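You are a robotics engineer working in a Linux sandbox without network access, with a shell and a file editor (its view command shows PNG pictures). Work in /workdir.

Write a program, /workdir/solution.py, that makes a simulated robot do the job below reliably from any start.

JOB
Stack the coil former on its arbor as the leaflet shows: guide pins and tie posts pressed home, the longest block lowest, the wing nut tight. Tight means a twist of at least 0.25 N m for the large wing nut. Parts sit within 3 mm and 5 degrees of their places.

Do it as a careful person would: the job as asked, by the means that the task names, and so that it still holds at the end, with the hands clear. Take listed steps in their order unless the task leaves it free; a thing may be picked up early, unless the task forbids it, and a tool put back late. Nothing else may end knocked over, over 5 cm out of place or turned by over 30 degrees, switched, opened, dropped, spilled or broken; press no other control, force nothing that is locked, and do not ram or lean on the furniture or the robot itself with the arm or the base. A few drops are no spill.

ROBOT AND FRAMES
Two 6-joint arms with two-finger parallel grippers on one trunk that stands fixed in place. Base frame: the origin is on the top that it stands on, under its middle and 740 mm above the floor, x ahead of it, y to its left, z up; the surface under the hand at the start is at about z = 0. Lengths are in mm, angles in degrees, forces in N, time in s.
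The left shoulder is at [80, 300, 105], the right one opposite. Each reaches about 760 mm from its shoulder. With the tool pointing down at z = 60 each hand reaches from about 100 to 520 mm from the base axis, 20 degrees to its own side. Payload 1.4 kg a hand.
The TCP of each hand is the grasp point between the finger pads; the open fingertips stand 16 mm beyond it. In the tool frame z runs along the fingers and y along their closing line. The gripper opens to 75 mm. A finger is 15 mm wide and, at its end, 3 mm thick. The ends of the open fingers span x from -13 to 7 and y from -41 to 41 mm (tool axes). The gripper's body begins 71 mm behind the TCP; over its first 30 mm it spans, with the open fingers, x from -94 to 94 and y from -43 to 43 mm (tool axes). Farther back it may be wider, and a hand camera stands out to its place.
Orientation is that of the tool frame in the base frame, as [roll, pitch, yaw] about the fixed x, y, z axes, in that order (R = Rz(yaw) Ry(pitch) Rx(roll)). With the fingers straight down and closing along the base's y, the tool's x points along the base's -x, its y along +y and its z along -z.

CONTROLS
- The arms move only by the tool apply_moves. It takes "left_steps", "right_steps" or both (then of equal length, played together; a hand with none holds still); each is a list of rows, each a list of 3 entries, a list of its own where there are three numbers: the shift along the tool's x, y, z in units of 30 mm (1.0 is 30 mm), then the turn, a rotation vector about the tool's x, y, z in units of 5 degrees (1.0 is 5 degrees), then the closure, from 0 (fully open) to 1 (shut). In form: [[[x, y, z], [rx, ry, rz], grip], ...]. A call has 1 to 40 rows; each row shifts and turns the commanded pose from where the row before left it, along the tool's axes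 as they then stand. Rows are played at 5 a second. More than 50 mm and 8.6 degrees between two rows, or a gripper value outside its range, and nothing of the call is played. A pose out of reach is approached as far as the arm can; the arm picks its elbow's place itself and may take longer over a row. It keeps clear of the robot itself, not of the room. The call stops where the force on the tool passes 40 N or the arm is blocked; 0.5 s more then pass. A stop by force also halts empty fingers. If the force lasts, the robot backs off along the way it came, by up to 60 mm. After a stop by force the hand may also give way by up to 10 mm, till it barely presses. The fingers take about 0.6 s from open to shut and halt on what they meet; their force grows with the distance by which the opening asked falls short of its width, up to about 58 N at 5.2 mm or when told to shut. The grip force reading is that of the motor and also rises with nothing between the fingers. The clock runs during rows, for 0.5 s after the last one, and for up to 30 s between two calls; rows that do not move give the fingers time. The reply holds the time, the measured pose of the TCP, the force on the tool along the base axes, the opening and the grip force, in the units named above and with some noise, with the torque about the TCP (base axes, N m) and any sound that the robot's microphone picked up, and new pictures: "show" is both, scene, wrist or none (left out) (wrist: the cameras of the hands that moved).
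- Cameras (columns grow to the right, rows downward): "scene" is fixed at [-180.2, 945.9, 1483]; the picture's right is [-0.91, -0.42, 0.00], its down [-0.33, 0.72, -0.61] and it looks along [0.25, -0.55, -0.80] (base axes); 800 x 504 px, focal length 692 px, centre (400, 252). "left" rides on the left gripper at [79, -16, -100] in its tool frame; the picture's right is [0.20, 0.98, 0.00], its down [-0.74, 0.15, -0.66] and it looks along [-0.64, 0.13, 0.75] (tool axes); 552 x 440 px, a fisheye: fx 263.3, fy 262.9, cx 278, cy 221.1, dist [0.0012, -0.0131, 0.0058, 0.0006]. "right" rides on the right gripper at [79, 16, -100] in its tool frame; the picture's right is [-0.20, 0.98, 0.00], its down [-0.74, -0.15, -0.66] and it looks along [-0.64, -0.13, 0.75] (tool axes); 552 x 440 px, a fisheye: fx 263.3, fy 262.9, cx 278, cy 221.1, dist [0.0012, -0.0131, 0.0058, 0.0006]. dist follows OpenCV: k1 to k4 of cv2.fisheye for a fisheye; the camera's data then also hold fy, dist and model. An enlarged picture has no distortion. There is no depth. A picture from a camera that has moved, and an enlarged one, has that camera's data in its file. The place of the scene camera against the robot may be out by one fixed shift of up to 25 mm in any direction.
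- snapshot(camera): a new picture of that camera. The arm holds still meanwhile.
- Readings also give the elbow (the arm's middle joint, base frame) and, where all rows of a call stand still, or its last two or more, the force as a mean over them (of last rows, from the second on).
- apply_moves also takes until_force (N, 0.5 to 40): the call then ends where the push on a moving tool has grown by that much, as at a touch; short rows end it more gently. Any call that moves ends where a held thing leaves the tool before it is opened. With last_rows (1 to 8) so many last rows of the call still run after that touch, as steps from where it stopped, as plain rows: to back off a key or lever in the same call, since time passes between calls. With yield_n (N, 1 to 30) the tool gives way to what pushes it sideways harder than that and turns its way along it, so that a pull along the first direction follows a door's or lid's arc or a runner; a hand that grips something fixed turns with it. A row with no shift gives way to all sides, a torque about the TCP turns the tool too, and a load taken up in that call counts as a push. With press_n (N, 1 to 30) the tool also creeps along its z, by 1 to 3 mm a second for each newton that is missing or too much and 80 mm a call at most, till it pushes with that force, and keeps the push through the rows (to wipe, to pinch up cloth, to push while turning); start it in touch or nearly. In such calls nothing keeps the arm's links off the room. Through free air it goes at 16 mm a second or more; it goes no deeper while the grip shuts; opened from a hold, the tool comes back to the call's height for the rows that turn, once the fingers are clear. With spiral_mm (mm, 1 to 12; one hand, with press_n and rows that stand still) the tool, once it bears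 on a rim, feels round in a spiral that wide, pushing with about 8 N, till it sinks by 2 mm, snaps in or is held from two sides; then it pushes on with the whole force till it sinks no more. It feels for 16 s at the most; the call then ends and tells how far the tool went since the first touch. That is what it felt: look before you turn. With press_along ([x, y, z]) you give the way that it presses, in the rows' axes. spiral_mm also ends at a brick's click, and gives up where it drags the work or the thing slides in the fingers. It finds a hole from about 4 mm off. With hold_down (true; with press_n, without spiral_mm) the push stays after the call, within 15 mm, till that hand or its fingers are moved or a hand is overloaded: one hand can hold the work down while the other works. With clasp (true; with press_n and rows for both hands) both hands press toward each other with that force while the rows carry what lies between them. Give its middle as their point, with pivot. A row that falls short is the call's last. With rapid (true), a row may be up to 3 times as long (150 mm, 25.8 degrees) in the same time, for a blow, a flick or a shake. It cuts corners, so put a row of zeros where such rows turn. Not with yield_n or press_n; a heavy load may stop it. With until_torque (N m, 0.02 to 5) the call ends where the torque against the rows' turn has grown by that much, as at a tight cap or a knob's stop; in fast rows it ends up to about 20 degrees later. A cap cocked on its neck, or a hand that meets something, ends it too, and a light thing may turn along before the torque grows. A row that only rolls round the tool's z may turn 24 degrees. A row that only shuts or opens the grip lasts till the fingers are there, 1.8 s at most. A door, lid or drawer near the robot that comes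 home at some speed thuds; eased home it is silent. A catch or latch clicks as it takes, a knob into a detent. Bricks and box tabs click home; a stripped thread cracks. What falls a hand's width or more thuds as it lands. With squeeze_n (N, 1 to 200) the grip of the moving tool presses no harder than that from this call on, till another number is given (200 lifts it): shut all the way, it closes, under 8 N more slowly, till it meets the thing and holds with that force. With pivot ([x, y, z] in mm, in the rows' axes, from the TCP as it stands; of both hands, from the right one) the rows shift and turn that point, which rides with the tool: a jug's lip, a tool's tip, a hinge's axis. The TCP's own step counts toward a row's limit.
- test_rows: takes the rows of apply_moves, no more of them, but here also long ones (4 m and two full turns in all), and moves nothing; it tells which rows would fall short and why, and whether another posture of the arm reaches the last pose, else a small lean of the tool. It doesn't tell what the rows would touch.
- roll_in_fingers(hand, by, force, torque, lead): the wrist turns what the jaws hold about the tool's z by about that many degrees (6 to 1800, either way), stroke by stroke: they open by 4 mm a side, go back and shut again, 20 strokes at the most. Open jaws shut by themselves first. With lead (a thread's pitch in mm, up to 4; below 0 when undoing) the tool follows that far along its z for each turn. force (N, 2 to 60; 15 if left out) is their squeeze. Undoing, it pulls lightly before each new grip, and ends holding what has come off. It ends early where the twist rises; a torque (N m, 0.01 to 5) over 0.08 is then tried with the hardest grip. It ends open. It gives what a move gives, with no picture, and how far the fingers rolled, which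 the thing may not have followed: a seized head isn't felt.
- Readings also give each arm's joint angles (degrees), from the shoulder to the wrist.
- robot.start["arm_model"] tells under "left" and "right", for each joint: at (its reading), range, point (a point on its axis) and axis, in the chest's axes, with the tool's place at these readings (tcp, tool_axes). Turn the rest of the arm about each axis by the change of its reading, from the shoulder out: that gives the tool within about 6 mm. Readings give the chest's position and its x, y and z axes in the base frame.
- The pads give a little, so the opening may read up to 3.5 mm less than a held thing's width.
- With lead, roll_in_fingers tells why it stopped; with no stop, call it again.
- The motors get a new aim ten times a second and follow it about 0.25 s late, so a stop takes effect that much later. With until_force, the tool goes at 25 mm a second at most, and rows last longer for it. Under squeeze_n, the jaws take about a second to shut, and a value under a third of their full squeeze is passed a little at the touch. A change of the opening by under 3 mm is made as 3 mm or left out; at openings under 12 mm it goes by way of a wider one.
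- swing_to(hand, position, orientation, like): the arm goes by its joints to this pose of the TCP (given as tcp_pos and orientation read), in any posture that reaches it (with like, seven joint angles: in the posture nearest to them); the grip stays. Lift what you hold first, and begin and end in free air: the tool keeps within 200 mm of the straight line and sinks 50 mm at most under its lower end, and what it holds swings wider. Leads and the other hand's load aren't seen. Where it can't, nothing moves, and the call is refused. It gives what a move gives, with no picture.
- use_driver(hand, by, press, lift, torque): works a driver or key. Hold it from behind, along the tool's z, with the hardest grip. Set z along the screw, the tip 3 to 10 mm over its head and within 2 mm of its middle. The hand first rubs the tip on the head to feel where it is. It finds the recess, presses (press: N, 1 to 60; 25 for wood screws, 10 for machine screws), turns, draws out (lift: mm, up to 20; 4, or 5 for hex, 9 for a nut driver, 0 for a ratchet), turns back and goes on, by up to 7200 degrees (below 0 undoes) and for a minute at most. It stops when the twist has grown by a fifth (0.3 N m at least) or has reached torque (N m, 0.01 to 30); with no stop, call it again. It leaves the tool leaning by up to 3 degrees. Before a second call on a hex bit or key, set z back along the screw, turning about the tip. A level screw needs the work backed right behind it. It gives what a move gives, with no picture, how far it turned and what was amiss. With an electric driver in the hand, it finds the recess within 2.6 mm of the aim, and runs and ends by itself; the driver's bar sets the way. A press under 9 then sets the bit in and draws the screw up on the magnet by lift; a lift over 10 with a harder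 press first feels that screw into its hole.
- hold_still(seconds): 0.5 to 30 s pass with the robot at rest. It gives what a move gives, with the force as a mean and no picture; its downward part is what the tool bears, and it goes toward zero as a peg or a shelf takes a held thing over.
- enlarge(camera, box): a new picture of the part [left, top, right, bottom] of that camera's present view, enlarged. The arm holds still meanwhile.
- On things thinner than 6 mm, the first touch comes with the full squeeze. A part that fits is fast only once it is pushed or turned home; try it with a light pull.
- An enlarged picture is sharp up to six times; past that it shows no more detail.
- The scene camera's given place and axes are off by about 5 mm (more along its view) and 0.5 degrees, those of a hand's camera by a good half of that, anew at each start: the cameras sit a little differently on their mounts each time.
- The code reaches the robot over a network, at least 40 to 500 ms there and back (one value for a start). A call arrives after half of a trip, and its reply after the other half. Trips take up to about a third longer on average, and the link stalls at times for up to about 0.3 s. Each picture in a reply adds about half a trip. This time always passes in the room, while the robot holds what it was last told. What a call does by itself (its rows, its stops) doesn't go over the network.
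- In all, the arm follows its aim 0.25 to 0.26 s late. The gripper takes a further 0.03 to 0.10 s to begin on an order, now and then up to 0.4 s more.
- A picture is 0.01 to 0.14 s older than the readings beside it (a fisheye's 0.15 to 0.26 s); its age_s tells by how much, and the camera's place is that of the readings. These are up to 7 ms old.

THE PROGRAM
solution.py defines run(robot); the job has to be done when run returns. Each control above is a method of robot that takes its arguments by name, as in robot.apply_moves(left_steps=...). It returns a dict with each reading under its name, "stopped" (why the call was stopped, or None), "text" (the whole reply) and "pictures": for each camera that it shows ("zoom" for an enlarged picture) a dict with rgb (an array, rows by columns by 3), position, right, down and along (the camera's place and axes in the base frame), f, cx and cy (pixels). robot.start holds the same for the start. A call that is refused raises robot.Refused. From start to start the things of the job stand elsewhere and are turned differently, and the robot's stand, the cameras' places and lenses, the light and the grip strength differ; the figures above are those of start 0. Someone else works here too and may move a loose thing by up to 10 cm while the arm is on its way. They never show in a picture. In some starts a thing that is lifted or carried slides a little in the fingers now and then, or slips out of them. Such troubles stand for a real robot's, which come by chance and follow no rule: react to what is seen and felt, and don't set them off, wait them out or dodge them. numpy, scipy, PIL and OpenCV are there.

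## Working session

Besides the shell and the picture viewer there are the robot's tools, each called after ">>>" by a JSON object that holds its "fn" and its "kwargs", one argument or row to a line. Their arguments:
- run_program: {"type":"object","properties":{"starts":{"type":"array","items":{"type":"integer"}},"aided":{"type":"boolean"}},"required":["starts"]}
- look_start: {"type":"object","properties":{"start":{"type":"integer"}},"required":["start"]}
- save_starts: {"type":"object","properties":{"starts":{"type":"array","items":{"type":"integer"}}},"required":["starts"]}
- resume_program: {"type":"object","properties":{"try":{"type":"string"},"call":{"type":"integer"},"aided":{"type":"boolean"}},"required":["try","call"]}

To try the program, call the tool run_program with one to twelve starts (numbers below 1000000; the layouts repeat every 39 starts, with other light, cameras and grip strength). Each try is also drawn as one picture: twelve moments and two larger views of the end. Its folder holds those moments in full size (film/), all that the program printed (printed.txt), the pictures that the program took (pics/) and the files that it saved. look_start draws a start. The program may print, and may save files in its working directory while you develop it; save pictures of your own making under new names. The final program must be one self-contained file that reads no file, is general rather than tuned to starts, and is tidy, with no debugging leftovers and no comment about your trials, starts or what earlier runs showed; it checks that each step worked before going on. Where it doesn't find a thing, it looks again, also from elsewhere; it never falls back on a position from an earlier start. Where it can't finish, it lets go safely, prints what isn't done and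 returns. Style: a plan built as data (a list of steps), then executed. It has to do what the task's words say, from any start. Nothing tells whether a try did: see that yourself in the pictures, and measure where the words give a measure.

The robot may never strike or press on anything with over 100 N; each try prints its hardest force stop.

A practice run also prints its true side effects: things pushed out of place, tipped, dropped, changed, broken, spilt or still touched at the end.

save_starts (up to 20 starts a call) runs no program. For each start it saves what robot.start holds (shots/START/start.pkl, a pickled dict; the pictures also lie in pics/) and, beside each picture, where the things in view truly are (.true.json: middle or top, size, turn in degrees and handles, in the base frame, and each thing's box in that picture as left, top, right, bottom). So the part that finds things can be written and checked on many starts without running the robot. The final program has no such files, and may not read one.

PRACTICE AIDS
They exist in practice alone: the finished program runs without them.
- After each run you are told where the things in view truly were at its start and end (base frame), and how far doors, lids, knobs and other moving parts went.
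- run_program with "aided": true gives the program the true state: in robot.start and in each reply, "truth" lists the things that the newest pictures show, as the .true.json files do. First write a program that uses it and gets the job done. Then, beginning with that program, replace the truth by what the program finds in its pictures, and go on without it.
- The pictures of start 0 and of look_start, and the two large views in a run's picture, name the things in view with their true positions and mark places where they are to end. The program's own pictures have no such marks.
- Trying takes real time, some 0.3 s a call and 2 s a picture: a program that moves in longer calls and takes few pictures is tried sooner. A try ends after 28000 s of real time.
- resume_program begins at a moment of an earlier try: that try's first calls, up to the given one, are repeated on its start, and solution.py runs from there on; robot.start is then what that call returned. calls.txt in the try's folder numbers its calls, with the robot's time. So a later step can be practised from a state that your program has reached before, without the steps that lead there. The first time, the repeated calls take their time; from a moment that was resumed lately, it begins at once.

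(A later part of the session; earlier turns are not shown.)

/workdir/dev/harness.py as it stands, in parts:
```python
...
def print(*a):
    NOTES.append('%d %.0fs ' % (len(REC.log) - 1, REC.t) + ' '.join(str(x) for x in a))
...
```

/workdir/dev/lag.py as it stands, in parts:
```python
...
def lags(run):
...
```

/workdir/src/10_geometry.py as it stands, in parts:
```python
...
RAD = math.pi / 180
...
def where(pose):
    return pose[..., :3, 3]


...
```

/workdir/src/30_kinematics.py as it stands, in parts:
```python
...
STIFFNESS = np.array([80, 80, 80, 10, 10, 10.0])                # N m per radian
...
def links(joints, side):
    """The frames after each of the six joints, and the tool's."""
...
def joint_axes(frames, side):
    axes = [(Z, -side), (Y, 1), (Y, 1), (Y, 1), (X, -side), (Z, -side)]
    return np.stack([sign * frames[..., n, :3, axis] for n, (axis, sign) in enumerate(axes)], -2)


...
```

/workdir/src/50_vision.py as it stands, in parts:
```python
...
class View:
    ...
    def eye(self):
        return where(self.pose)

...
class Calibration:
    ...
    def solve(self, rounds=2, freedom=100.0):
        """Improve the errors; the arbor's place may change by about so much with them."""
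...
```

View /workdir/tmp/s.png

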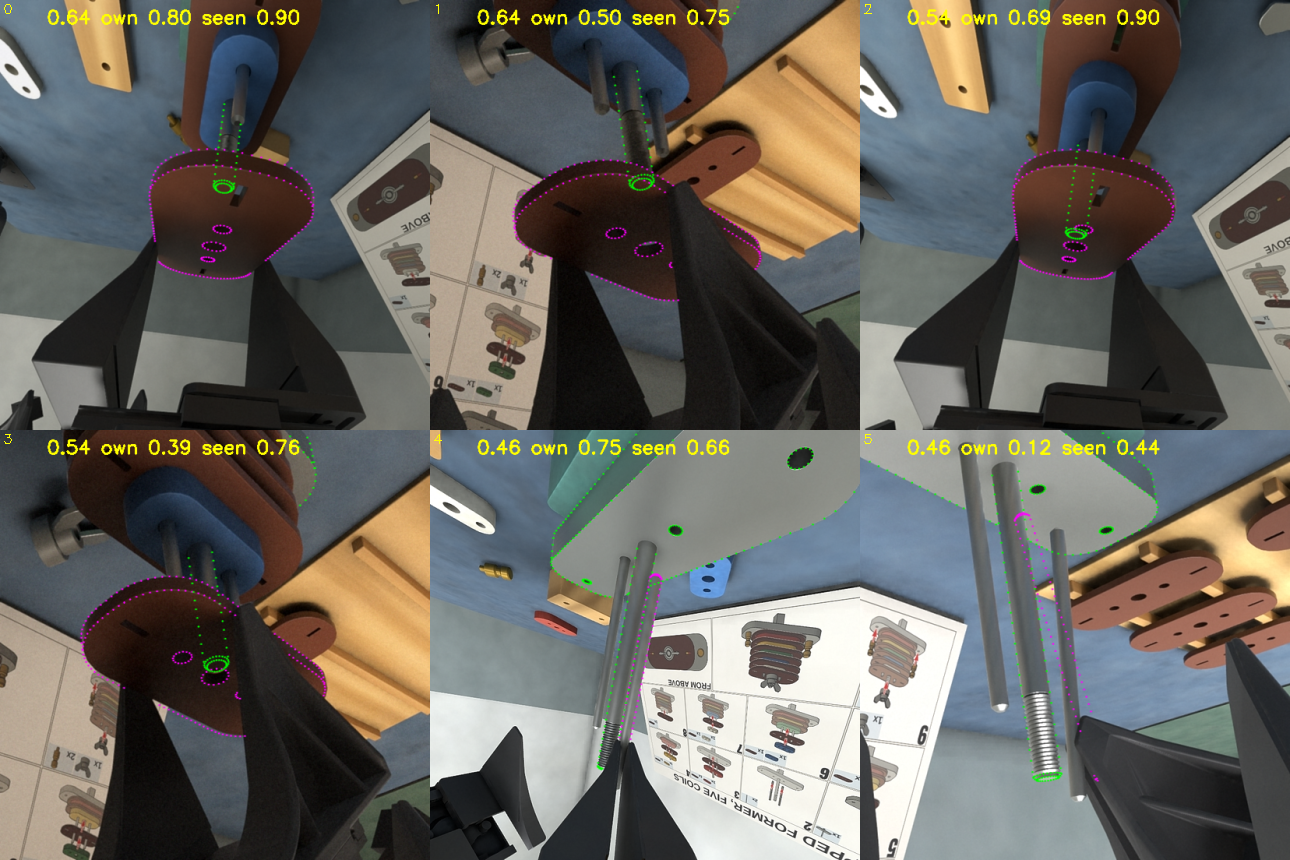

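```bash
cd /workdir; cat > tmp/a.py <<'EOF'
exec(open('/workdir/dev/lag.py').read().split("if __name__")[0])
rows=[]
for i,run in enumerate('021_start136 021_start137 021_start138 021_start139 014_start134 014_start135 020_start137 020_start138 020_start139'.split()):
    for name,D in lags(run).items():
        side=1 if name=='left' else -1
        for n,q,w,lag,held,F in D:
            if abs(lag).max()<3.2:
                fr=links(q,side);rad=fr[0][:3,0];P=where(fr)@rad;ax=joint_axes(fr,side)
                pay=(np.cross(where(fr[6])-where(fr[:6]),[0,0,1.])/1000*ax).sum(1)/STIFFNESS/RAD
                rows.append((run[-3:]+name,w,lag,held*pay,(P[2]-P[1])/1000,(P[4]-P[1])/1000,(P[4]-P[2])/1000,(P[6]-P[3])/1000,q))
for j in range(6):
    R=[r for r in rows if r[1][j]];y=np.array([r[2][j] for r in R]);w=np.array([r[1][j] for r in R]);ids=np.array([r[0] for r in R])
    g=np.array([[r[5],abs(r[4]+r[5]),r[6],abs(r[7]),abs(r[7]),0][j] for r in R]);gs=np.array([[0,r[4]+r[5],r[6],r[7],0,0][j] for r in R]);p=np.array([r[3][j] for r in R])
    A=np.c_[w,w*g,w*0+1,gs,p];c=np.linalg.solve(A.T@A+np.eye(5)*1e-3,A.T@y);res=y-A@c;r2=res.copy();sp=[]
    for i in set(ids):
        for s in(1,-1):
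            m=(ids==i)&(w==s)
            if m.sum()>3: sp.append(res[m].mean());r2[m]-=res[m].mean()
    print(j,len(R),'fric %.2f + %.2f g, bias %.2f + %.2f g, payload %.2f N'%tuple(c),'res %.2f -> %.2f spread %.2f'%(res.std(),r2.std(),np.std(sp)),'g range',np.percentile(g,[5,50,95]))
EOF
python3 tmp/a.py
```

```text
0 577 fric 0.37 + -0.08 g, bias -0.02 + 0.00 g, payload 0.00 N res 0.32 -> 0.30 spread 0.16 g range [0.1  0.21 0.4 ]
1 711 fric 0.27 + 2.02 g, bias 0.04 + -0.59 g, payload 0.05 N res 0.31 -> 0.30 spread 0.09 g range [0.04 0.18 0.55]
2 758 fric 0.29 + 2.09 g, bias 0.62 + -2.82 g, payload -1.05 N res 0.43 -> 0.41 spread 0.15 g range [0.25 0.26 0.3 ]
3 632 fric 0.63 + 1.42 g, bias -0.11 + 0.91 g, payload 0.30 N res 0.39 -> 0.38 spread 0.11 g range [0.01 0.1  0.17]
4 587 fric 0.87 + -1.75 g, bias -0.05 + 0.00 g, payload -0.01 N res 0.29 -> 0.27 spread 0.10 g range [0.01 0.1  0.14]
5 611 fric 0.59 + 0.00 g, bias -0.00 + 0.00 g, payload 1.95 N res 0.31 -> 0.29 spread 0.15 g range [0. 0. 0.]
```

```bash
cd /workdir; wc -l src/* dev/*
```

```text
    96 src/10_geometry.py
   117 src/20_shapes.py
   113 src/30_kinematics.py
   147 src/40_hand.py
   217 src/50_vision.py
   105 src/55_things.py
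   132 src/60_space.py
    76 src/65_search.py
   228 src/70_world.py
    96 src/75_grasps.py
   158 src/80_handling.py
   163 src/85_steps.py
    40 src/90_plan.py
     5 dev/build.sh
    20 dev/c1.py
    52 dev/dbg.py
    21 dev/e1.py
    25 dev/e10.py
    50 dev/e2.py
    21 dev/e3.py
    27 dev/e4.py
    25 dev/e5.py
    23 dev/e6.py
    13 dev/e7.py
    18 dev/e8.py
    16 dev/e9.py
    19 dev/fake.py
    23 dev/grid.py
    32 dev/harness.py
    54 dev/kin.py
    32 dev/lag.py
   156 dev/lib.py
    20 dev/m1.py
    26 dev/m2.py
     8 dev/m3.py
    38 dev/m4.py
    27 dev/m5.py
    18 dev/m6.py
    17 dev/m7.py
    16 dev/pics.py
    14 dev/sheet.py
     6 dev/show.py
     2 dev/sub.py
    24 dev/v1.py
    30 dev/v2.py
    15 dev/v3.py
     7 dev/v4.py
    48 dev/v5.py
    11 dev/v6.py
    63 dev/vis0.py
    58 dev/xarm.py
  2768 total
```

```bash
cd /workdir; cat src/00* src/10_geometry.py src/20_shapes.py src/30_kinematics.py 2>/dev/null
```

```text
"""Stack the coil former on its arbor as the leaflet shows.

The hand cameras find every part by colour and fit its known shape to the edges in the picture.  Sightings of
the arbor correct the arms' readings as the work goes on.  Grips and paths are searched in a model of the table,
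and each step of PLAN is checked by sight before the next begins.

Lengths are in mm, angles in degrees, forces in N.  A pose is a 4 x 4 matrix; most helpers take stacks of them.
"""
import functools
import itertools
import math
from dataclasses import dataclass, field

import cv2
import numpy as np
from scipy.sparse.csgraph import dijkstra
from scipy.spatial import ConvexHull
from scipy.spatial.distance import cdist
from scipy.spatial.transform import Rotation

# ---------------------------------------------------------------------------------------------------- geometry

RAD = math.pi / 180
X, Y, Z = 0, 1, 2
inverse = np.linalg.inv


class Setback(Exception):
    """An attempt did not work; the message tells why."""


def norm(vectors):
    return np.linalg.norm(vectors, axis=-1)


def unit(vectors):
    return vectors / (norm(vectors)[..., None] + 1e-12)


def grid(*values):
    """All combinations of the values, as one flat array for each of them."""
    return [axis.ravel() for axis in np.meshgrid(*values, indexing="ij")]


def shift(x=0.0, y=0.0, z=0.0):
    offset = np.stack(np.broadcast_arrays(x, y, z), -1)
    pose = np.zeros(offset.shape[:-1] + (4, 4)) + np.eye(4)
    pose[..., :3, 3] = offset
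    return pose


def turn(axis, degrees):
    angle = np.asarray(degrees, float) * RAD
    pose = np.zeros(angle.shape + (4, 4)) + np.eye(4)
    i, j = (axis + 1) % 3, (axis + 2) % 3
    pose[..., i, i] = pose[..., j, j] = np.cos(angle)
    pose[..., j, i], pose[..., i, j] = np.sin(angle), -np.sin(angle)
    return pose


def twist(motion):
    """The pose for a shift and a rotation vector, six numbers in all."""
    motion = np.asarray(motion, float)
    pose = shift(*np.moveaxis(motion[..., :3], -1, 0))
    rotation = Rotation.from_rotvec(motion[..., 3:].reshape(-1, 3), degrees=True)
    pose[..., :3, :3] = rotation.as_matrix().reshape(pose.shape[:-2] + (3, 3))
    return pose


def untwist(pose):
    vector = Rotation.from_matrix(pose[..., :3, :3].reshape(-1, 3, 3)).as_rotvec(degrees=True)
    return np.concatenate([where(pose), vector.reshape(pose.shape[:-2] + (3,))], -1)


def where(pose):
    return pose[..., :3, 3]


def carry(pose, points):
    return np.asarray(points, float) @ pose[:3, :3].T + pose[:3, 3]


def yaw_of(pose, axis=X):
    return np.degrees(np.arctan2(pose[..., 1, axis], pose[..., 0, axis]))


def between(start, end, fractions):
    """Poses on the straight way from one pose to another."""
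    return start @ twist(np.outer(fractions, untwist(inverse(start) @ end)))


def tool_pose(heading, lean, roll=0.0):
    """Fingers down, camera looking along the heading; a lean swings the fingers ahead and lowers the camera."""
    return turn(Z, heading) @ turn(Y, 180 - np.asarray(lean, float)) @ turn(X, roll)


# ------------------------------------------------------------------------------------------------------ shapes

def box(xs, ys, zs):
    return np.column_stack(grid(xs, ys, zs)).astype(float)


def slab(length, width, radius, low, high):
    """The corners of a plate with rounded ends."""
    angles = np.linspace(0, 90, 9) * RAD
    quarter = np.column_stack([length / 2 - radius * (1 - np.cos(angles)), width / 2 - radius * (1 - np.sin(angles))])
    return np.array([[sx * x, sy * y, z] for x, y in quarter for sx in (1, -1) for sy in (1, -1) for z in (low, high)])


def lathe(*profile):
    """The corners of a turned piece, from (radius, height) pairs."""
    angles = np.arange(0, 360, 15) * RAD
    return np.array([[r * math.cos(a), r * math.sin(a), z] for r, z in profile for a in angles])


class Shape:
    """A body of convex pieces, with samples of its edges (to see it) and of its surface (to avoid it).

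    An edge sample holds a point, the edge's direction and the normals of the two faces that meet there.
    Holes are given as (x, z, diameter) of their rims, which lie in the top or the bottom of the first piece.
    """

    def __init__(self, pieces, holes=(), step=3.0, spacing=5.0):
        self.hulls = [ConvexHull(corners) for corners in pieces]
        planes = [np.unique(hull.equations.round(4), axis=0) for hull in self.hulls]
        self.planes = np.vstack(planes)
        self.firsts = np.cumsum([0] + [len(p) for p in planes[:-1]])
        self.corners = np.vstack([hull.points[hull.vertices] for hull in self.hulls])
        self.middle = (self.corners.min(0) + self.corners.max(0)) / 2
        self.radius = norm(self.corners - self.middle).max()
        self.holes, self.step, self.spacing = holes, step, spacing

    def edges(self):
        samples = []
        for hull in self.hulls:
            normals = hull.equations[:, :3]
            for i, k in np.ndindex(hull.neighbors.shape):
                j = hull.neighbors[i, k]
                if i < j and normals[i] @ normals[j] < 0.9999:
                    a, b = hull.points[np.delete(hull.simplices[i], k)]
                    count = math.ceil(norm(b - a) / self.step)
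                    samples += [[a + (b - a) * (n + 0.5) / count, unit(b - a), normals[i], normals[j]]
                                for n in range(count)]
        points, _, first, second = np.swapaxes(samples, 0, 1)
        seam = (self.distance(points + first) < 0.42) | (self.distance(points + second) < 0.42)
        samples = list(np.array(samples)[~seam])
        for x, z, diameter in self.holes:
            face = [0, 0, 1 if z >= self.hulls[0].max_bound[Z] else -1]
            for rim in turn(Z, np.arange(0, 360, 22.5)):
                samples.append([rim[:3, X] * diameter / 2 + [x, 0, z], rim[:3, Y], face, face])
        return np.array(samples, float)

    def cloud(self):
        points = [self.corners, self.edges[:, 0]]
        random = np.random.default_rng(0)
        for hull in self.hulls:
            for a, b, c in hull.points[hull.simplices]:
                count = int(4 * norm(np.cross(b - a, c - a)) / self.spacing ** 2)
                points.append(random.dirichlet((1, 1, 1), count) @ [a, b, c])
        points = np.vstack(points)
        return points[np.unique(np.floor(points / self.spacing), axis=0, return_index=True)[1]]

    def distance(self, points):
        """How far each point lies outside the body, at least."""
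        heights = self.planes[:, :3] @ points.T + self.planes[:, 3:]
        return np.maximum.reduceat(heights, self.firsts).min(0)

    def hides(self, eye, points, grow=0.0):
        """Which points lie behind the body, grown by so much, as seen from the eye."""
        at_eye = (self.planes[:, :3] @ eye + self.planes[:, 3] - grow)[:, None]
        at_point = self.planes[:, :3] @ points.T + self.planes[:, 3:] - grow
        crossing = at_eye / (at_eye - at_point + 1e-9)
        enter = np.where(at_eye > 0, np.where(at_point > 0, 2, crossing), 0)
        leave = np.where((at_eye <= 0) & (at_point > 0), crossing, 1)
        return (np.maximum.reduceat(enter, self.firsts) < np.minimum.reduceat(leave, self.firsts)).any(0)

    def outline(self, eye):
        """The edge samples that face the eye: silhouettes, creases and rims of holes."""
        points, _, first, second = self.edges.swapaxes(0, 1)
        sight = unit(eye - points)
        facing = np.stack([(first * sight).sum(1), (second * sight).sum(1)])
        bend = (first * second).sum(1)
        silhouette = (facing[0] > 0) != (facing[1] > 0)
        crease = (facing.min(0) > 0) & (bend < 0.85)
        rim = (facing[0] > 0.3) & (bend > 0.99999)
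        edges = self.edges[silhouette | crease | rim]
        return edges[~self.hides(eye, edges[:, 0], -0.3)]


OPEN = 75.0
FINGER = [[(7, 16, 2.7), (-4, 16, 2.7), (-16.2, 2.2, 4), (-26.4, -13, 6), (8.6, -13, 6.7)],
          [(-26.4, -13, 6), (8.6, -13, 6.7), (-49, -45, 15), (9.2, -45, 19.3)],
          [(-49, -45, 15), (9.2, -45, 19.3), (9.5, -58, 25), (9.5, -71, 25), (-93, -71, 18), (-93, -56, 18)]]


def fingers(opening, count):
    """The outermost pieces of both fingers; FINGER gives each as (x, z, thickness) along its rim."""
    return [np.array([[x, side * (opening / 2 + out), z] for x, z, thick in rim for out in (0, thick)])
            for rim in FINGER[:count] for side in (1, -1)]


@functools.lru_cache(maxsize=None)
def gripper(opening, side=0):
    """The gripper in the tool frame; for the left (1) or right (-1) hand with its camera."""
    pieces = fingers(opening, 3) + [box((-95, 11), (-44, 44), (-94, -71)), box((-73, -11), (-31, 31), (-170, -94))]
    if side:
        pieces += [box((72, 104), (-16 * side - 15, -16 * side + 15), (-119, -86)),
                   np.vstack([box((-11, -10), (-12, 12), (-134, -112)), box((80, 81), (-24, 24), (-124, -106))])]
    return Shape(pieces, step=8, spacing=10)


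# -------------------------------------------------------------------------------------------------- kinematics

SHOULDER, UPPER_ARM, FOREARM, ELBOW_STEP, WRIST, HAND, TCP_STEP = 20.0, 264.0, 245.0, 60.0, 74.0, 165.7, 44.0
LOWEST = np.array([-148, -88, 22, -88, 12, -118.0])
HIGHEST = np.array([173, 118, 170, 88, 168, 118.0])
STIFFNESS = np.array([80, 80, 80, 10, 10, 10.0])                # N m per radian
FRICTION = np.array([0.5, 0.8, 0.73, 0.79, 0.8, 0.65])          # by so much a moving joint trails its aim
BACKLASH = np.array([0.17, 0.04, 0.03, 0.04, 0.10, 0.07])       # by so much more than its reading tells


def arm_base(side):
    return np.array([60.0, 300.0 * side, 105.0])


def links(joints, side):
    """The frames after each of the six joints, and the tool's."""
    q = np.moveaxis(np.asarray(joints, float), -1, 0)
    steps = [shift(*arm_base(side)) @ turn(Z, -side * q[0]),
             shift(SHOULDER) @ turn(Y, q[1]),
             shift(z=UPPER_ARM) @ turn(Y, q[2]),
             shift(-ELBOW_STEP, 0, FOREARM) @ turn(Y, q[3]),
             shift(z=WRIST) @ turn(X, side * (90 - q[4])),
             shift(z=HAND) @ turn(Z, -side * q[5]),
             shift(TCP_STEP)]
    return np.stack(list(itertools.accumulate(steps, np.matmul)), -3)


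def forward(joints, side):
    return links(joints, side)[..., -1, :, :]


def joint_axes(frames, side):
    axes = [(Z, -side), (Y, 1), (Y, 1), (Y, 1), (X, -side), (Z, -side)]
    return np.stack([sign * frames[..., n, :3, axis] for n, (axis, sign) in enumerate(axes)], -2)


def backward(pose, side):
    """The joint angles for tool poses; not a number where they lie too far."""
    along = pose[..., :3, Z]
    x, y, z = np.moveaxis(where(pose) - HAND * along - TCP_STEP * pose[..., :3, X] - arm_base(side), -1, 0)
    swing = np.arctan2(y, x)
    ahead = along[..., X] * np.cos(swing) + along[..., Y] * np.sin(swing)
    aside = np.arcsin(np.clip(along[..., Y] * np.cos(swing) - along[..., X] * np.sin(swing), -1, 1))
    pitch = np.arctan2(ahead, along[..., Z]) % (2 * math.pi)
    out, up = np.hypot(x, y) - SHOULDER - WRIST * np.sin(pitch), z - WRIST * np.cos(pitch)
    lower = math.hypot(FOREARM, ELBOW_STEP)
    cosine = (out ** 2 + up ** 2 - UPPER_ARM ** 2 - lower ** 2) / (2 * UPPER_ARM * lower)
    bend = np.arccos(np.where(abs(cosine) <= 1, cosine, np.nan))
    shoulder = np.arctan2(out, up) - np.arctan2(lower * np.sin(bend), UPPER_ARM + lower * cosine)
    elbow = bend + math.atan2(ELBOW_STEP, FOREARM)
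    wrist = (pitch - shoulder - elbow + math.pi) % (2 * math.pi) - math.pi
    rest = inverse(turn(Z, swing / RAD) @ turn(Y, pitch / RAD) @ turn(X, -aside / RAD)) @ pose
    return np.stack([-side * swing, shoulder, elbow, wrist, math.pi / 2 + side * aside,
                     -side * yaw_of(rest) * RAD], -1) / RAD


def leeway(joints):
    """How many degrees the joint that is nearest to its limit has left."""
    return np.nan_to_num(np.minimum(joints - LOWEST, HIGHEST - joints).min(-1), nan=-99)


def arm_balls(joints, side):
    """Centres of balls of ARM_RADIUS that cover the arm from the upper arm's middle to the wrist."""
    frames = links(joints, side)
    elbow = where(frames[..., 2, :, :] @ shift(-ELBOW_STEP, 0, 50))
    spine = [where(frames[..., 1, :, :] @ shift(z=110)), where(frames[..., 2, :, :]), elbow,
             where(frames[..., 3, :, :]), where(frames[..., 4, :, :])]
    return np.stack([a + (b - a) * (n + 1) / count for a, b, count in zip(spine, spine[1:], (4, 2, 5, 2))
                     for n in range(count)], -2)


ARM_RADIUS = 48.0


class ArmModel:
    """Where the tool and its camera truly are at given readings.

    The errors are the joints' zero points, the shift of the arm's base, the camera's place on its mount and the
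    joints' sag under the hand's weight.
    """

    SPREAD = np.array([2.5] * 6 + [9.0] * 3 + [2.0, 2.0, 3.5] + [0.3] * 3 + [0.12] * 4)

    def __init__(self, side, mount):
        self.side, self.mount = side, mount
        self.errors = np.zeros(len(self.SPREAD))

    def true_joints(self, joints, errors):
        frames = links(joints, self.side)
        levers = where(frames[..., 5:6, :, :] @ shift(z=-100)) - where(frames[..., :6, :, :])
        loads = (np.cross(levers, [0, 0, -0.01]) * joint_axes(frames, self.side)).sum(-1)
        sag = np.insert(errors[..., 15:] * [0.3, 0.3, 2, 2], [0, 4], 0, axis=-1)
        return joints + errors[..., :6] + sag * loads

    def tool(self, joints, errors=None):
        errors = self.errors if errors is None else errors
        pose = forward(self.true_joints(joints, errors), self.side)
        pose[..., :3, 3] += errors[..., 6:9]
        return pose

    def lens(self, errors=None):
        """The camera in the tool frame."""
        return self.mount @ twist((self.errors if errors is None else errors)[..., 9:15])

    def camera(self, joints, errors=None):
        return self.tool(joints, errors) @ self.lens(errors)

    def joints(self, pose):
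        wanted = backward(shift(*-self.errors[6:9]) @ pose, self.side)
        guess = wanted - self.errors[:6]
        return guess + wanted - self.true_joints(guess, self.errors)
```

```bash
cd /workdir; cat src/40_hand.py src/50_vision.py
```

```text
# ------------------------------------------------------------------------------------------------------- hands

TRAVEL, CARRY, SLOW, CREEP = 36.0, 26.0, 10.0, 4.0      # mm a row


def camera_pose(picture):
    pose = shift(*picture["position"])
    axes = np.column_stack([picture["right"], picture["down"], picture["along"]])
    pose[:3, :3] = Rotation.from_matrix(axes).as_matrix()
    return pose


def strides(poses):
    """The size of each step between poses, in mm; a degree counts as five."""
    steps = untwist(inverse(poses[:-1]) @ poses[1:])
    return np.maximum(norm(steps[:, :3]), 5 * norm(steps[:, 3:]))


class Hand:
    """One arm, steered joint by joint so that friction and softness can be allowed for."""

    def __init__(self, robot, name):
        self.robot, self.name, self.side = robot, name, 1 if name == "left" else -1
        self.aim = None
        self.take(robot.start)
        self.first_picture = robot.start["pictures"][name]
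        self.model = ArmModel(self.side, inverse(self.reading) @ camera_pose(self.first_picture))
        self.trail = np.array([FRICTION, -FRICTION])    # aim less place, after a move up and after a move down
        self.closure = 0.0
        grey = self.first_picture["rgb"][350:430, 210:310].mean((0, 1))                 # the gripper's own body
        self.balance = np.float32(grey.mean() / grey)
        self.held = None                                # the thing in the fingers
        self.hold = None                                # its pose in the tool frame

    def take(self, reply):
        self.reading = shift(*reply[self.name + "_tcp_pos"])
        self.reading[:3, :3] = Rotation.from_euler("xyz", reply[self.name + "_orientation"], degrees=True).as_matrix()
        self.opening = reply[self.name + "_grip_width"]
        self.force = np.array(reply.get(self.name + "_mean force", reply[self.name + "_ft_force"]))
        self.torque = np.array(reply[self.name + "_torque"])
        joints = backward(self.reading, self.side)
        if np.isnan(joints).any():
            joints = np.delete(reply[self.name + "_joint angles"], 2)
        if self.aim is None:
            self.aim = joints
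        self.joints = joints - BACKLASH * np.clip((self.aim - joints) / (0.5 * FRICTION), -1, 1)

    @property
    def pose(self):
        return self.model.tool(self.joints)

    @property
    def load(self):
        """The pose of the thing in the fingers."""
        return self.pose @ self.hold

    @property
    def shape(self):
        return gripper(round(self.opening), self.side)

    def anchor(self):
        """Tell the arm to stay where it is; rows count from the commanded pose, and after this that is known."""
        pose = self.reading
        self.aim = backward(pose, self.side)
        angles = Rotation.from_matrix(pose[:3, :3]).as_euler("xyz", degrees=True)
        try:
            self.take(self.robot.swing_to(hand=self.name, position=where(pose).tolist(), orientation=angles.tolist()))
        except self.robot.Refused:
            pass

    def play(self, aims, rest=2, **options):
        """Send these joint aims as rows, and then some rows of rest."""
        aims = np.vstack([self.aim, *aims])
        parts = np.ceil(strides(forward(aims, self.side)) / 41).clip(1).astype(int)
        aims = [a + (b - a) * (n + 1) / count for a, b, count in zip(aims, aims[1:], parts) for n in range(count)]
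        aims += aims[-1:] * rest
        for first in range(0, len(aims), 40):
            poses = forward([self.aim] + aims[first:first + 40], self.side)
            steps = untwist(inverse(poses[:-1]) @ poses[1:])
            rows = [[(step[:3] / 30).tolist(), (step[3:] / 5).tolist(), self.closure] for step in steps]
            reply = self.robot.apply_moves(**{self.name + "_steps": rows}, show="none", **options)
            self.aim = aims[first + len(rows) - 1]
            self.take(reply)
            if reply["stopped"]:
                self.anchor()
                raise Setback(f"the {self.name} arm was stopped: {reply['stopped']}")

    def follow(self, path, pace=TRAVEL, free=True):
        """Go through these joint angles, easing in and out; each joint is aimed past its place by what it trails."""
        path = np.vstack([self.joints, *path])
        path = np.vstack([np.linspace(a, b, 6)[:-1] for a, b in zip(path, path[1:])] + [path[-1]])
        length = np.concatenate([[0], np.cumsum(strides(forward(path, self.side)))]) + 1e-6 * np.arange(len(path))
        count = math.ceil(length[-1] / pace) + 2
        speed = np.minimum(np.minimum(np.arange(count) + 1, count - np.arange(count)), 3)
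        marks = np.cumsum(speed) / speed.sum() * length[-1]
        places = np.column_stack([np.interp(marks, length, column) for column in path.T])
        aims, aim, reached, way = [], self.aim, self.joints, np.zeros(6)
        for place in places:
            moves = abs(place - reached) > np.where(way * (place - reached) > 0, 0, 0.1)
            way = np.where(moves, np.sign(place - reached), way)
            aim = np.where(moves, place + np.where(way > 0, *self.trail), aim)
            reached = np.where(moves, place, reached)
            aims.append(aim)
        self.play(aims)
        if free:
            self.learn_trail(way * (abs(places[-1] - places[max(-4, -count)]) > 0.5))

    def learn_trail(self, way):
        trail = self.aim - self.joints
        if abs(trail).max() > 4:
            self.anchor()
            raise Setback(f"the {self.name} arm did not get where it was sent")
        for row, sign in enumerate((1, -1)):
            self.trail[row] += 0.2 * (way == sign) * np.clip(trail - self.trail[row], -0.4, 0.4)

    def line(self, pose, pace=SLOW, free=True):
        """Go straight to a pose of the tool."""
        start = self.pose
        count = math.ceil(strides(np.array([start, pose]))[0] / 15 + 1e-6)
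        path = self.model.joints(between(start, pose, (np.arange(count) + 1) / count))
        if leeway(path).min() < 0:
            raise Setback(f"the {self.name} arm cannot reach so far")
        self.follow(path, pace, free)

    def deflection(self, force, point):
        """How far the aims must lie past the joints for this force at a point."""
        frames = links(self.joints, self.side)
        moments = np.cross(point - where(frames[:6]), force) / 1000
        return (moments * joint_axes(frames, self.side)).sum(1) / STIFFNESS / RAD

    def push(self, pose, force, point):
        """Aim at a pose of the tool, and so far past it that it pushes there with this force at a point."""
        if strides(np.array([self.pose, pose]))[0] > 50:
            raise Setback(f"the {self.name} hand is not where it should push")
        aim = np.clip(self.model.joints(pose) + self.deflection(force, point), LOWEST + 1, HIGHEST - 1)
        self.play(np.linspace(self.aim, aim, 2 + int(abs(aim - self.aim).max() / 1.5))[1:])

    def grip(self, opening, squeeze=200):
        self.closure = float(np.clip(1 - opening / OPEN, 0, 1))
        self.play([self.aim], rest=3, squeeze_n=squeeze)

    def picture(self, zoom=None):
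        if zoom is None:
            return self.robot.snapshot(camera=self.name)["pictures"][self.name]
        return self.robot.enlarge(camera=self.name, box=zoom)["pictures"]["zoom"]


# ------------------------------------------------------------------------------------------------------ seeing

FIELD_OF_VIEW = 59.5                    # from the axis to the rim of the lens


@dataclass
class Fit:
    """A shape fitted to edges.  What the edges alone tell about a further motion is rows @ motion = values."""
    pose: np.ndarray
    support: float                      # the share of the expected edges that is there
    seen: float                         # the share of the outline that is in view
    rows: np.ndarray = None
    values: np.ndarray = None


class View:
    """A hand camera's picture, with the camera's pose and the joint angles at which it was taken."""

    def __init__(self, hand, picture):
        self.hand, self.picture = hand, picture
        self.joints, self.gripper = hand.joints, gripper(round(hand.opening))
        self.pose = hand.model.camera(hand.joints)
        self.image = cv2.GaussianBlur(picture["rgb"].astype(np.float32) * hand.balance, (0, 0), 0.7)

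    @property
    def eye(self):
        return where(self.pose)

    @property
    def tool(self):
        return self.pose @ inverse(self.hand.model.lens())

    def pixels(self, points):
        picture, local = self.picture, carry(inverse(self.pose), points)
        if picture.get("model") == "fisheye":
            radius = norm(local[..., :2]) + 1e-9
            angle = np.arctan2(radius, local[..., Z])
            scale = angle * np.polyval([*picture["dist"][::-1], 1], np.minimum(angle, 1.3) ** 2) / radius
        else:
            scale = 1 / np.maximum(local[..., Z], 1)
        focal = [picture["f"], picture.get("fy", picture["f"])]
        return local[..., :2] * scale[..., None] * focal + [picture["cx"], picture["cy"]]

    def frames(self, points):
        """Which points fall inside the picture."""
        pixels, size = self.pixels(points), np.array(self.image.shape[1::-1])
        ahead = unit(points - self.eye) @ self.pose[:3, Z] > math.cos(FIELD_OF_VIEW * RAD)
        return ahead & ((pixels > 3) & (pixels < size - 4)).all(-1)

    def with_gripper(self, blockers):
        """Blockers are (shape, pose, allowance); None stands for none, not even the camera's own gripper."""
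        return [] if blockers is None else [(self.gripper, self.tool, 1.0), *blockers]

    def shows(self, points, blockers):
        """Which points are in plain view."""
        shown = self.frames(points)
        for shape, pose, grow in self.with_gripper(blockers):
            back = inverse(pose)
            shown[shown] = ~shape.hides(carry(back, self.eye), carry(back, points[shown]), grow)
        return shown

    def cover(self, blockers):
        """A mask of the pixels that the gripper and the blockers take up."""
        mask = np.zeros(self.image.shape[:2], np.float32)
        for shape, pose, _ in self.with_gripper(blockers):
            for hull in shape.hulls:
                corners = carry(pose, hull.points[hull.vertices])
                points = np.linspace(corners, corners[:, None], 5).reshape(-1, 3) if len(corners) < 20 else corners
                points = points[unit(points - self.eye) @ self.pose[:3, Z] > 0.1]
                if len(points) > 2:
                    cv2.fillConvexPoly(mask, cv2.convexHull(self.pixels(points).astype(np.int32)), 1)
        return cv2.dilate(mask, np.ones((5, 5)))

    def sample(self, image, pixels):
        """The image's values at pixels that are given as a table of (column, row)."""
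        return cv2.remap(image, pixels.astype(np.float32), None, cv2.INTER_LINEAR, borderMode=cv2.BORDER_CONSTANT)

    def grain(self):
        """The direction of the edge at each pixel, as cosine and sine of twice its angle; zero where there is none."""
        dx, dy = (cv2.Sobel(self.image, cv2.CV_32F, *order, scale=1 / 8) for order in ((1, 0), (0, 1)))
        xx, xy, yy = ((a * b).sum(2) for a, b in ((dx, dx), (dx, dy), (dy, dy)))
        return np.dstack([xx - yy, 2 * xy]) / (xx + yy + 5 ** 2)[..., None]

    def expect(self, shape, pose, blockers):
        """The shape's edge points that should show, their pixels and normals, and their share of the outline."""
        edges = shape.outline(carry(inverse(pose), self.eye))
        shown = self.shows(carry(pose, edges[:, 0]), blockers)
        points, directions = edges[shown, 0], edges[shown, 1]
        pixels = self.pixels(carry(pose, points))
        along = unit(self.pixels(carry(pose, points + 0.1 * directions)) - pixels)
        return points, pixels, along[:, ::-1] * [1, -1], shown.sum() / max(len(shown), 1)

    def agreement(self, pixels, normals, shifts=np.zeros((1, 2))):
        """How well the picture's edges run like the expected ones, for each shift of them and each point."""
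        twice = np.column_stack([normals[:, 0] ** 2 - normals[:, 1] ** 2, 2 * normals[:, 0] * normals[:, 1]])
        return (self.sample(self.grain, pixels + shifts[:, None]) * twice).sum(-1)

    def nearest_edges(self, pixels, normals, reach):
        """How far along its normal each pixel is from an edge; not a number where none is within reach."""
        steps = np.arange(-reach - 1, reach + 1.01, 0.5)
        line = pixels[:, None] + steps[:, None] * normals[:, None]
        aside = normals[:, None, ::-1] * [1, -1]
        profile = sum(self.sample(self.image, line + k * aside) for k in (-1, 0, 1)) / 3
        slope, steps = norm(profile[:, 2:] - profile[:, :-2]), steps[2:-2]
        before, here, after = slope[:, :-2], slope[:, 1:-1], slope[:, 2:]
        peaks = (here >= after) & (here > before) & (here > 4)
        rating = peaks * np.minimum(here, 20 + 0.15 * here) * np.exp(-0.5 * (steps / (0.8 * reach)) ** 2)
        best = np.arange(len(pixels)), rating.argmax(1)
        fine = 0.25 * (before - after)[best] / np.minimum((before - 2 * here + after)[best], -1e-6)
        return np.where(peaks[best], steps[best[1]] + fine, np.nan)

    def align(self, shape, poses, reach, blockers=()):
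        """Shift each guess across the picture by up to reach mm to where it fits best; best guesses first."""
        rated = []
        for pose in poses:
            points, pixels, normals, seen = self.expect(shape, pose, blockers)
            if len(points) < 15:
                continue
            middle = carry(pose, points.mean(0))
            across = np.linalg.svd([middle - self.eye])[2][1:]
            scale = self.pixels(middle + across) - self.pixels(middle)
            count = min(math.ceil(reach * norm(scale).max() / 1.5), 22)
            moves = np.column_stack(grid(*[np.linspace(-reach, reach, 2 * count + 1)] * 2))
            thin = slice(None, None, 1 + len(pixels) // 200)
            rating = self.agreement(pixels[thin], normals[thin], moves @ scale).mean(1) - 0.05 * norm(moves) / reach
            rated.append((rating.max() * min(1, 0.4 + 0.8 * seen), shift(*moves[rating.argmax()] @ across) @ pose))
        return [pose for _, pose in sorted(rated, key=lambda entry: -entry[0])]


def fit(shape, start, frame, spread, views, blockers=(), reaches=(6, 4, 3, 2, 2), guess=None):
    """Fit a shape to the edges in the views.

    It is expected at start, give or take the spread: shifts along and turns about the axes of the frame.
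    The search begins at the guess.
    """
    back = inverse(frame)
    motion = np.zeros(6) if guess is None else untwist(back @ guess @ inverse(start) @ frame)
    placed = lambda: frame @ twist(motion) @ back @ start
    for reach in reaches:
        matches, supported, seen = [], [], []
        for view in views:
            points, pixels, normals, share = view.expect(shape, placed(), blockers)
            seen.append(share)
            if len(points) >= 8:
                offsets = view.nearest_edges(pixels, normals, reach)
                supported.append((abs(offsets) < 1) & (view.agreement(pixels, normals)[0] > 0.25))
                found = np.isfinite(offsets)
                matches.append((view, points[found], normals[found], ((pixels * normals).sum(1) + offsets)[found]))
        if not matches:
            return Fit(start, 0.0, 0.0)
        for _ in range(3):
            rows, misses = [], []
            for view, points, normals, targets in matches:
                points = carry(placed(), points)
                probes = points + np.vstack([np.zeros(3), 0.01 * frame[:3, :3].T])[:, None]
                places = (view.pixels(probes) * normals).sum(-1)
                slopes = (places[1:] - places[0]).T / 0.01
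                miss = targets - places[0]
                weight = 2 * min(1, 8 / math.sqrt(len(miss) + 1)) / np.hypot(1, miss / (0.2 * reach))
                levers = carry(back, points) - motion[:3]
                rows.append(weight[:, None] * np.hstack([slopes, np.cross(levers, slopes) * RAD]))
                misses.append(weight * miss)
            rows = np.vstack(rows)
            values = np.concatenate(misses) + rows @ motion
            motion = np.linalg.solve(rows.T @ rows + np.diag(1 / np.square(spread)), rows.T @ values)
    return Fit(placed(), np.concatenate(supported).mean(), max(seen), rows, values - rows @ motion)


class Calibration:
    """Works out both arms' errors, and the arbor's place, from all sightings of the arbor and of the fingers."""

    NOISE = np.array([0.25] * 3 + [0.08] * 3)           # of a camera's pose, beyond what the arm's model explains

    def __init__(self, hands, arbor):
        self.hands, self.arbor = hands, arbor
        self.sightings = {hand: [] for hand in hands}

    def add(self, view, found, of_arbor=True):
        """Keep a fit that was made in the camera's frame."""
        basis, rows = np.linalg.qr(found.rows)
        damping = inverse(np.linalg.cholesky(np.eye(6) + (rows * self.NOISE ** 2) @ rows.T))
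        self.sightings[view.hand].append((view.joints, of_arbor, inverse(found.pose) @ view.pose,
                                          damping @ rows, damping @ basis.T @ found.values))

    def misses(self, hand, errors, arbor):
        """For each set of errors and each sighting, how far they disagree."""
        joints, of_arbor, seen, rows, values = map(np.array, zip(*self.sightings[hand]))
        errors = errors[:, None]
        expected = np.where(of_arbor[:, None, None], inverse(hand.model.camera(joints, errors)) @ arbor[:, None],
                            inverse(hand.model.lens(errors)))
        return (rows @ untwist(expected @ seen)[..., None])[..., 0] - values

    def solve(self, rounds=2, freedom=100.0):
        """Improve the errors; the arbor's place may change by about so much with them."""
        size = len(ArmModel.SPREAD)
        probes = 1e-3 * np.vstack([np.zeros(size + 3), np.eye(size + 3)])
        level = lambda moves: shift(moves[..., 0], moves[..., 1]) @ self.arbor.pose @ turn(Z, moves[..., 2])
        for _ in range(rounds):
            spread = np.concatenate([ArmModel.SPREAD, ArmModel.SPREAD, [freedom] * 3])
            rows = [np.diag(1 / spread)]
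            values = [-np.concatenate([hand.model.errors for hand in self.hands] + [np.zeros(3)]) / spread]
            for n, hand in enumerate(self.hands):
                if self.sightings[hand]:
                    misses = self.misses(hand, hand.model.errors + probes[:, :size], level(probes[:, size:]))
                    lengths = norm(misses[0])
                    misses /= np.hypot(1, lengths / max(4, 2 * np.median(lengths)))[:, None]
                    block = np.zeros((misses[0].size, len(spread)))
                    block[:, np.r_[n * size:(n + 1) * size, -3:0]] = (misses[1:] - misses[0]).reshape(size + 3, -1).T
                    rows.append(block / 1e-3)
                    values.append(-misses[0].ravel())
            step = np.linalg.lstsq(np.vstack(rows), np.concatenate(values), rcond=None)[0]
            for n, hand in enumerate(self.hands):
                hand.model.errors = hand.model.errors + step[n * size:(n + 1) * size]
            self.arbor.pose = level(step[-3:])
```

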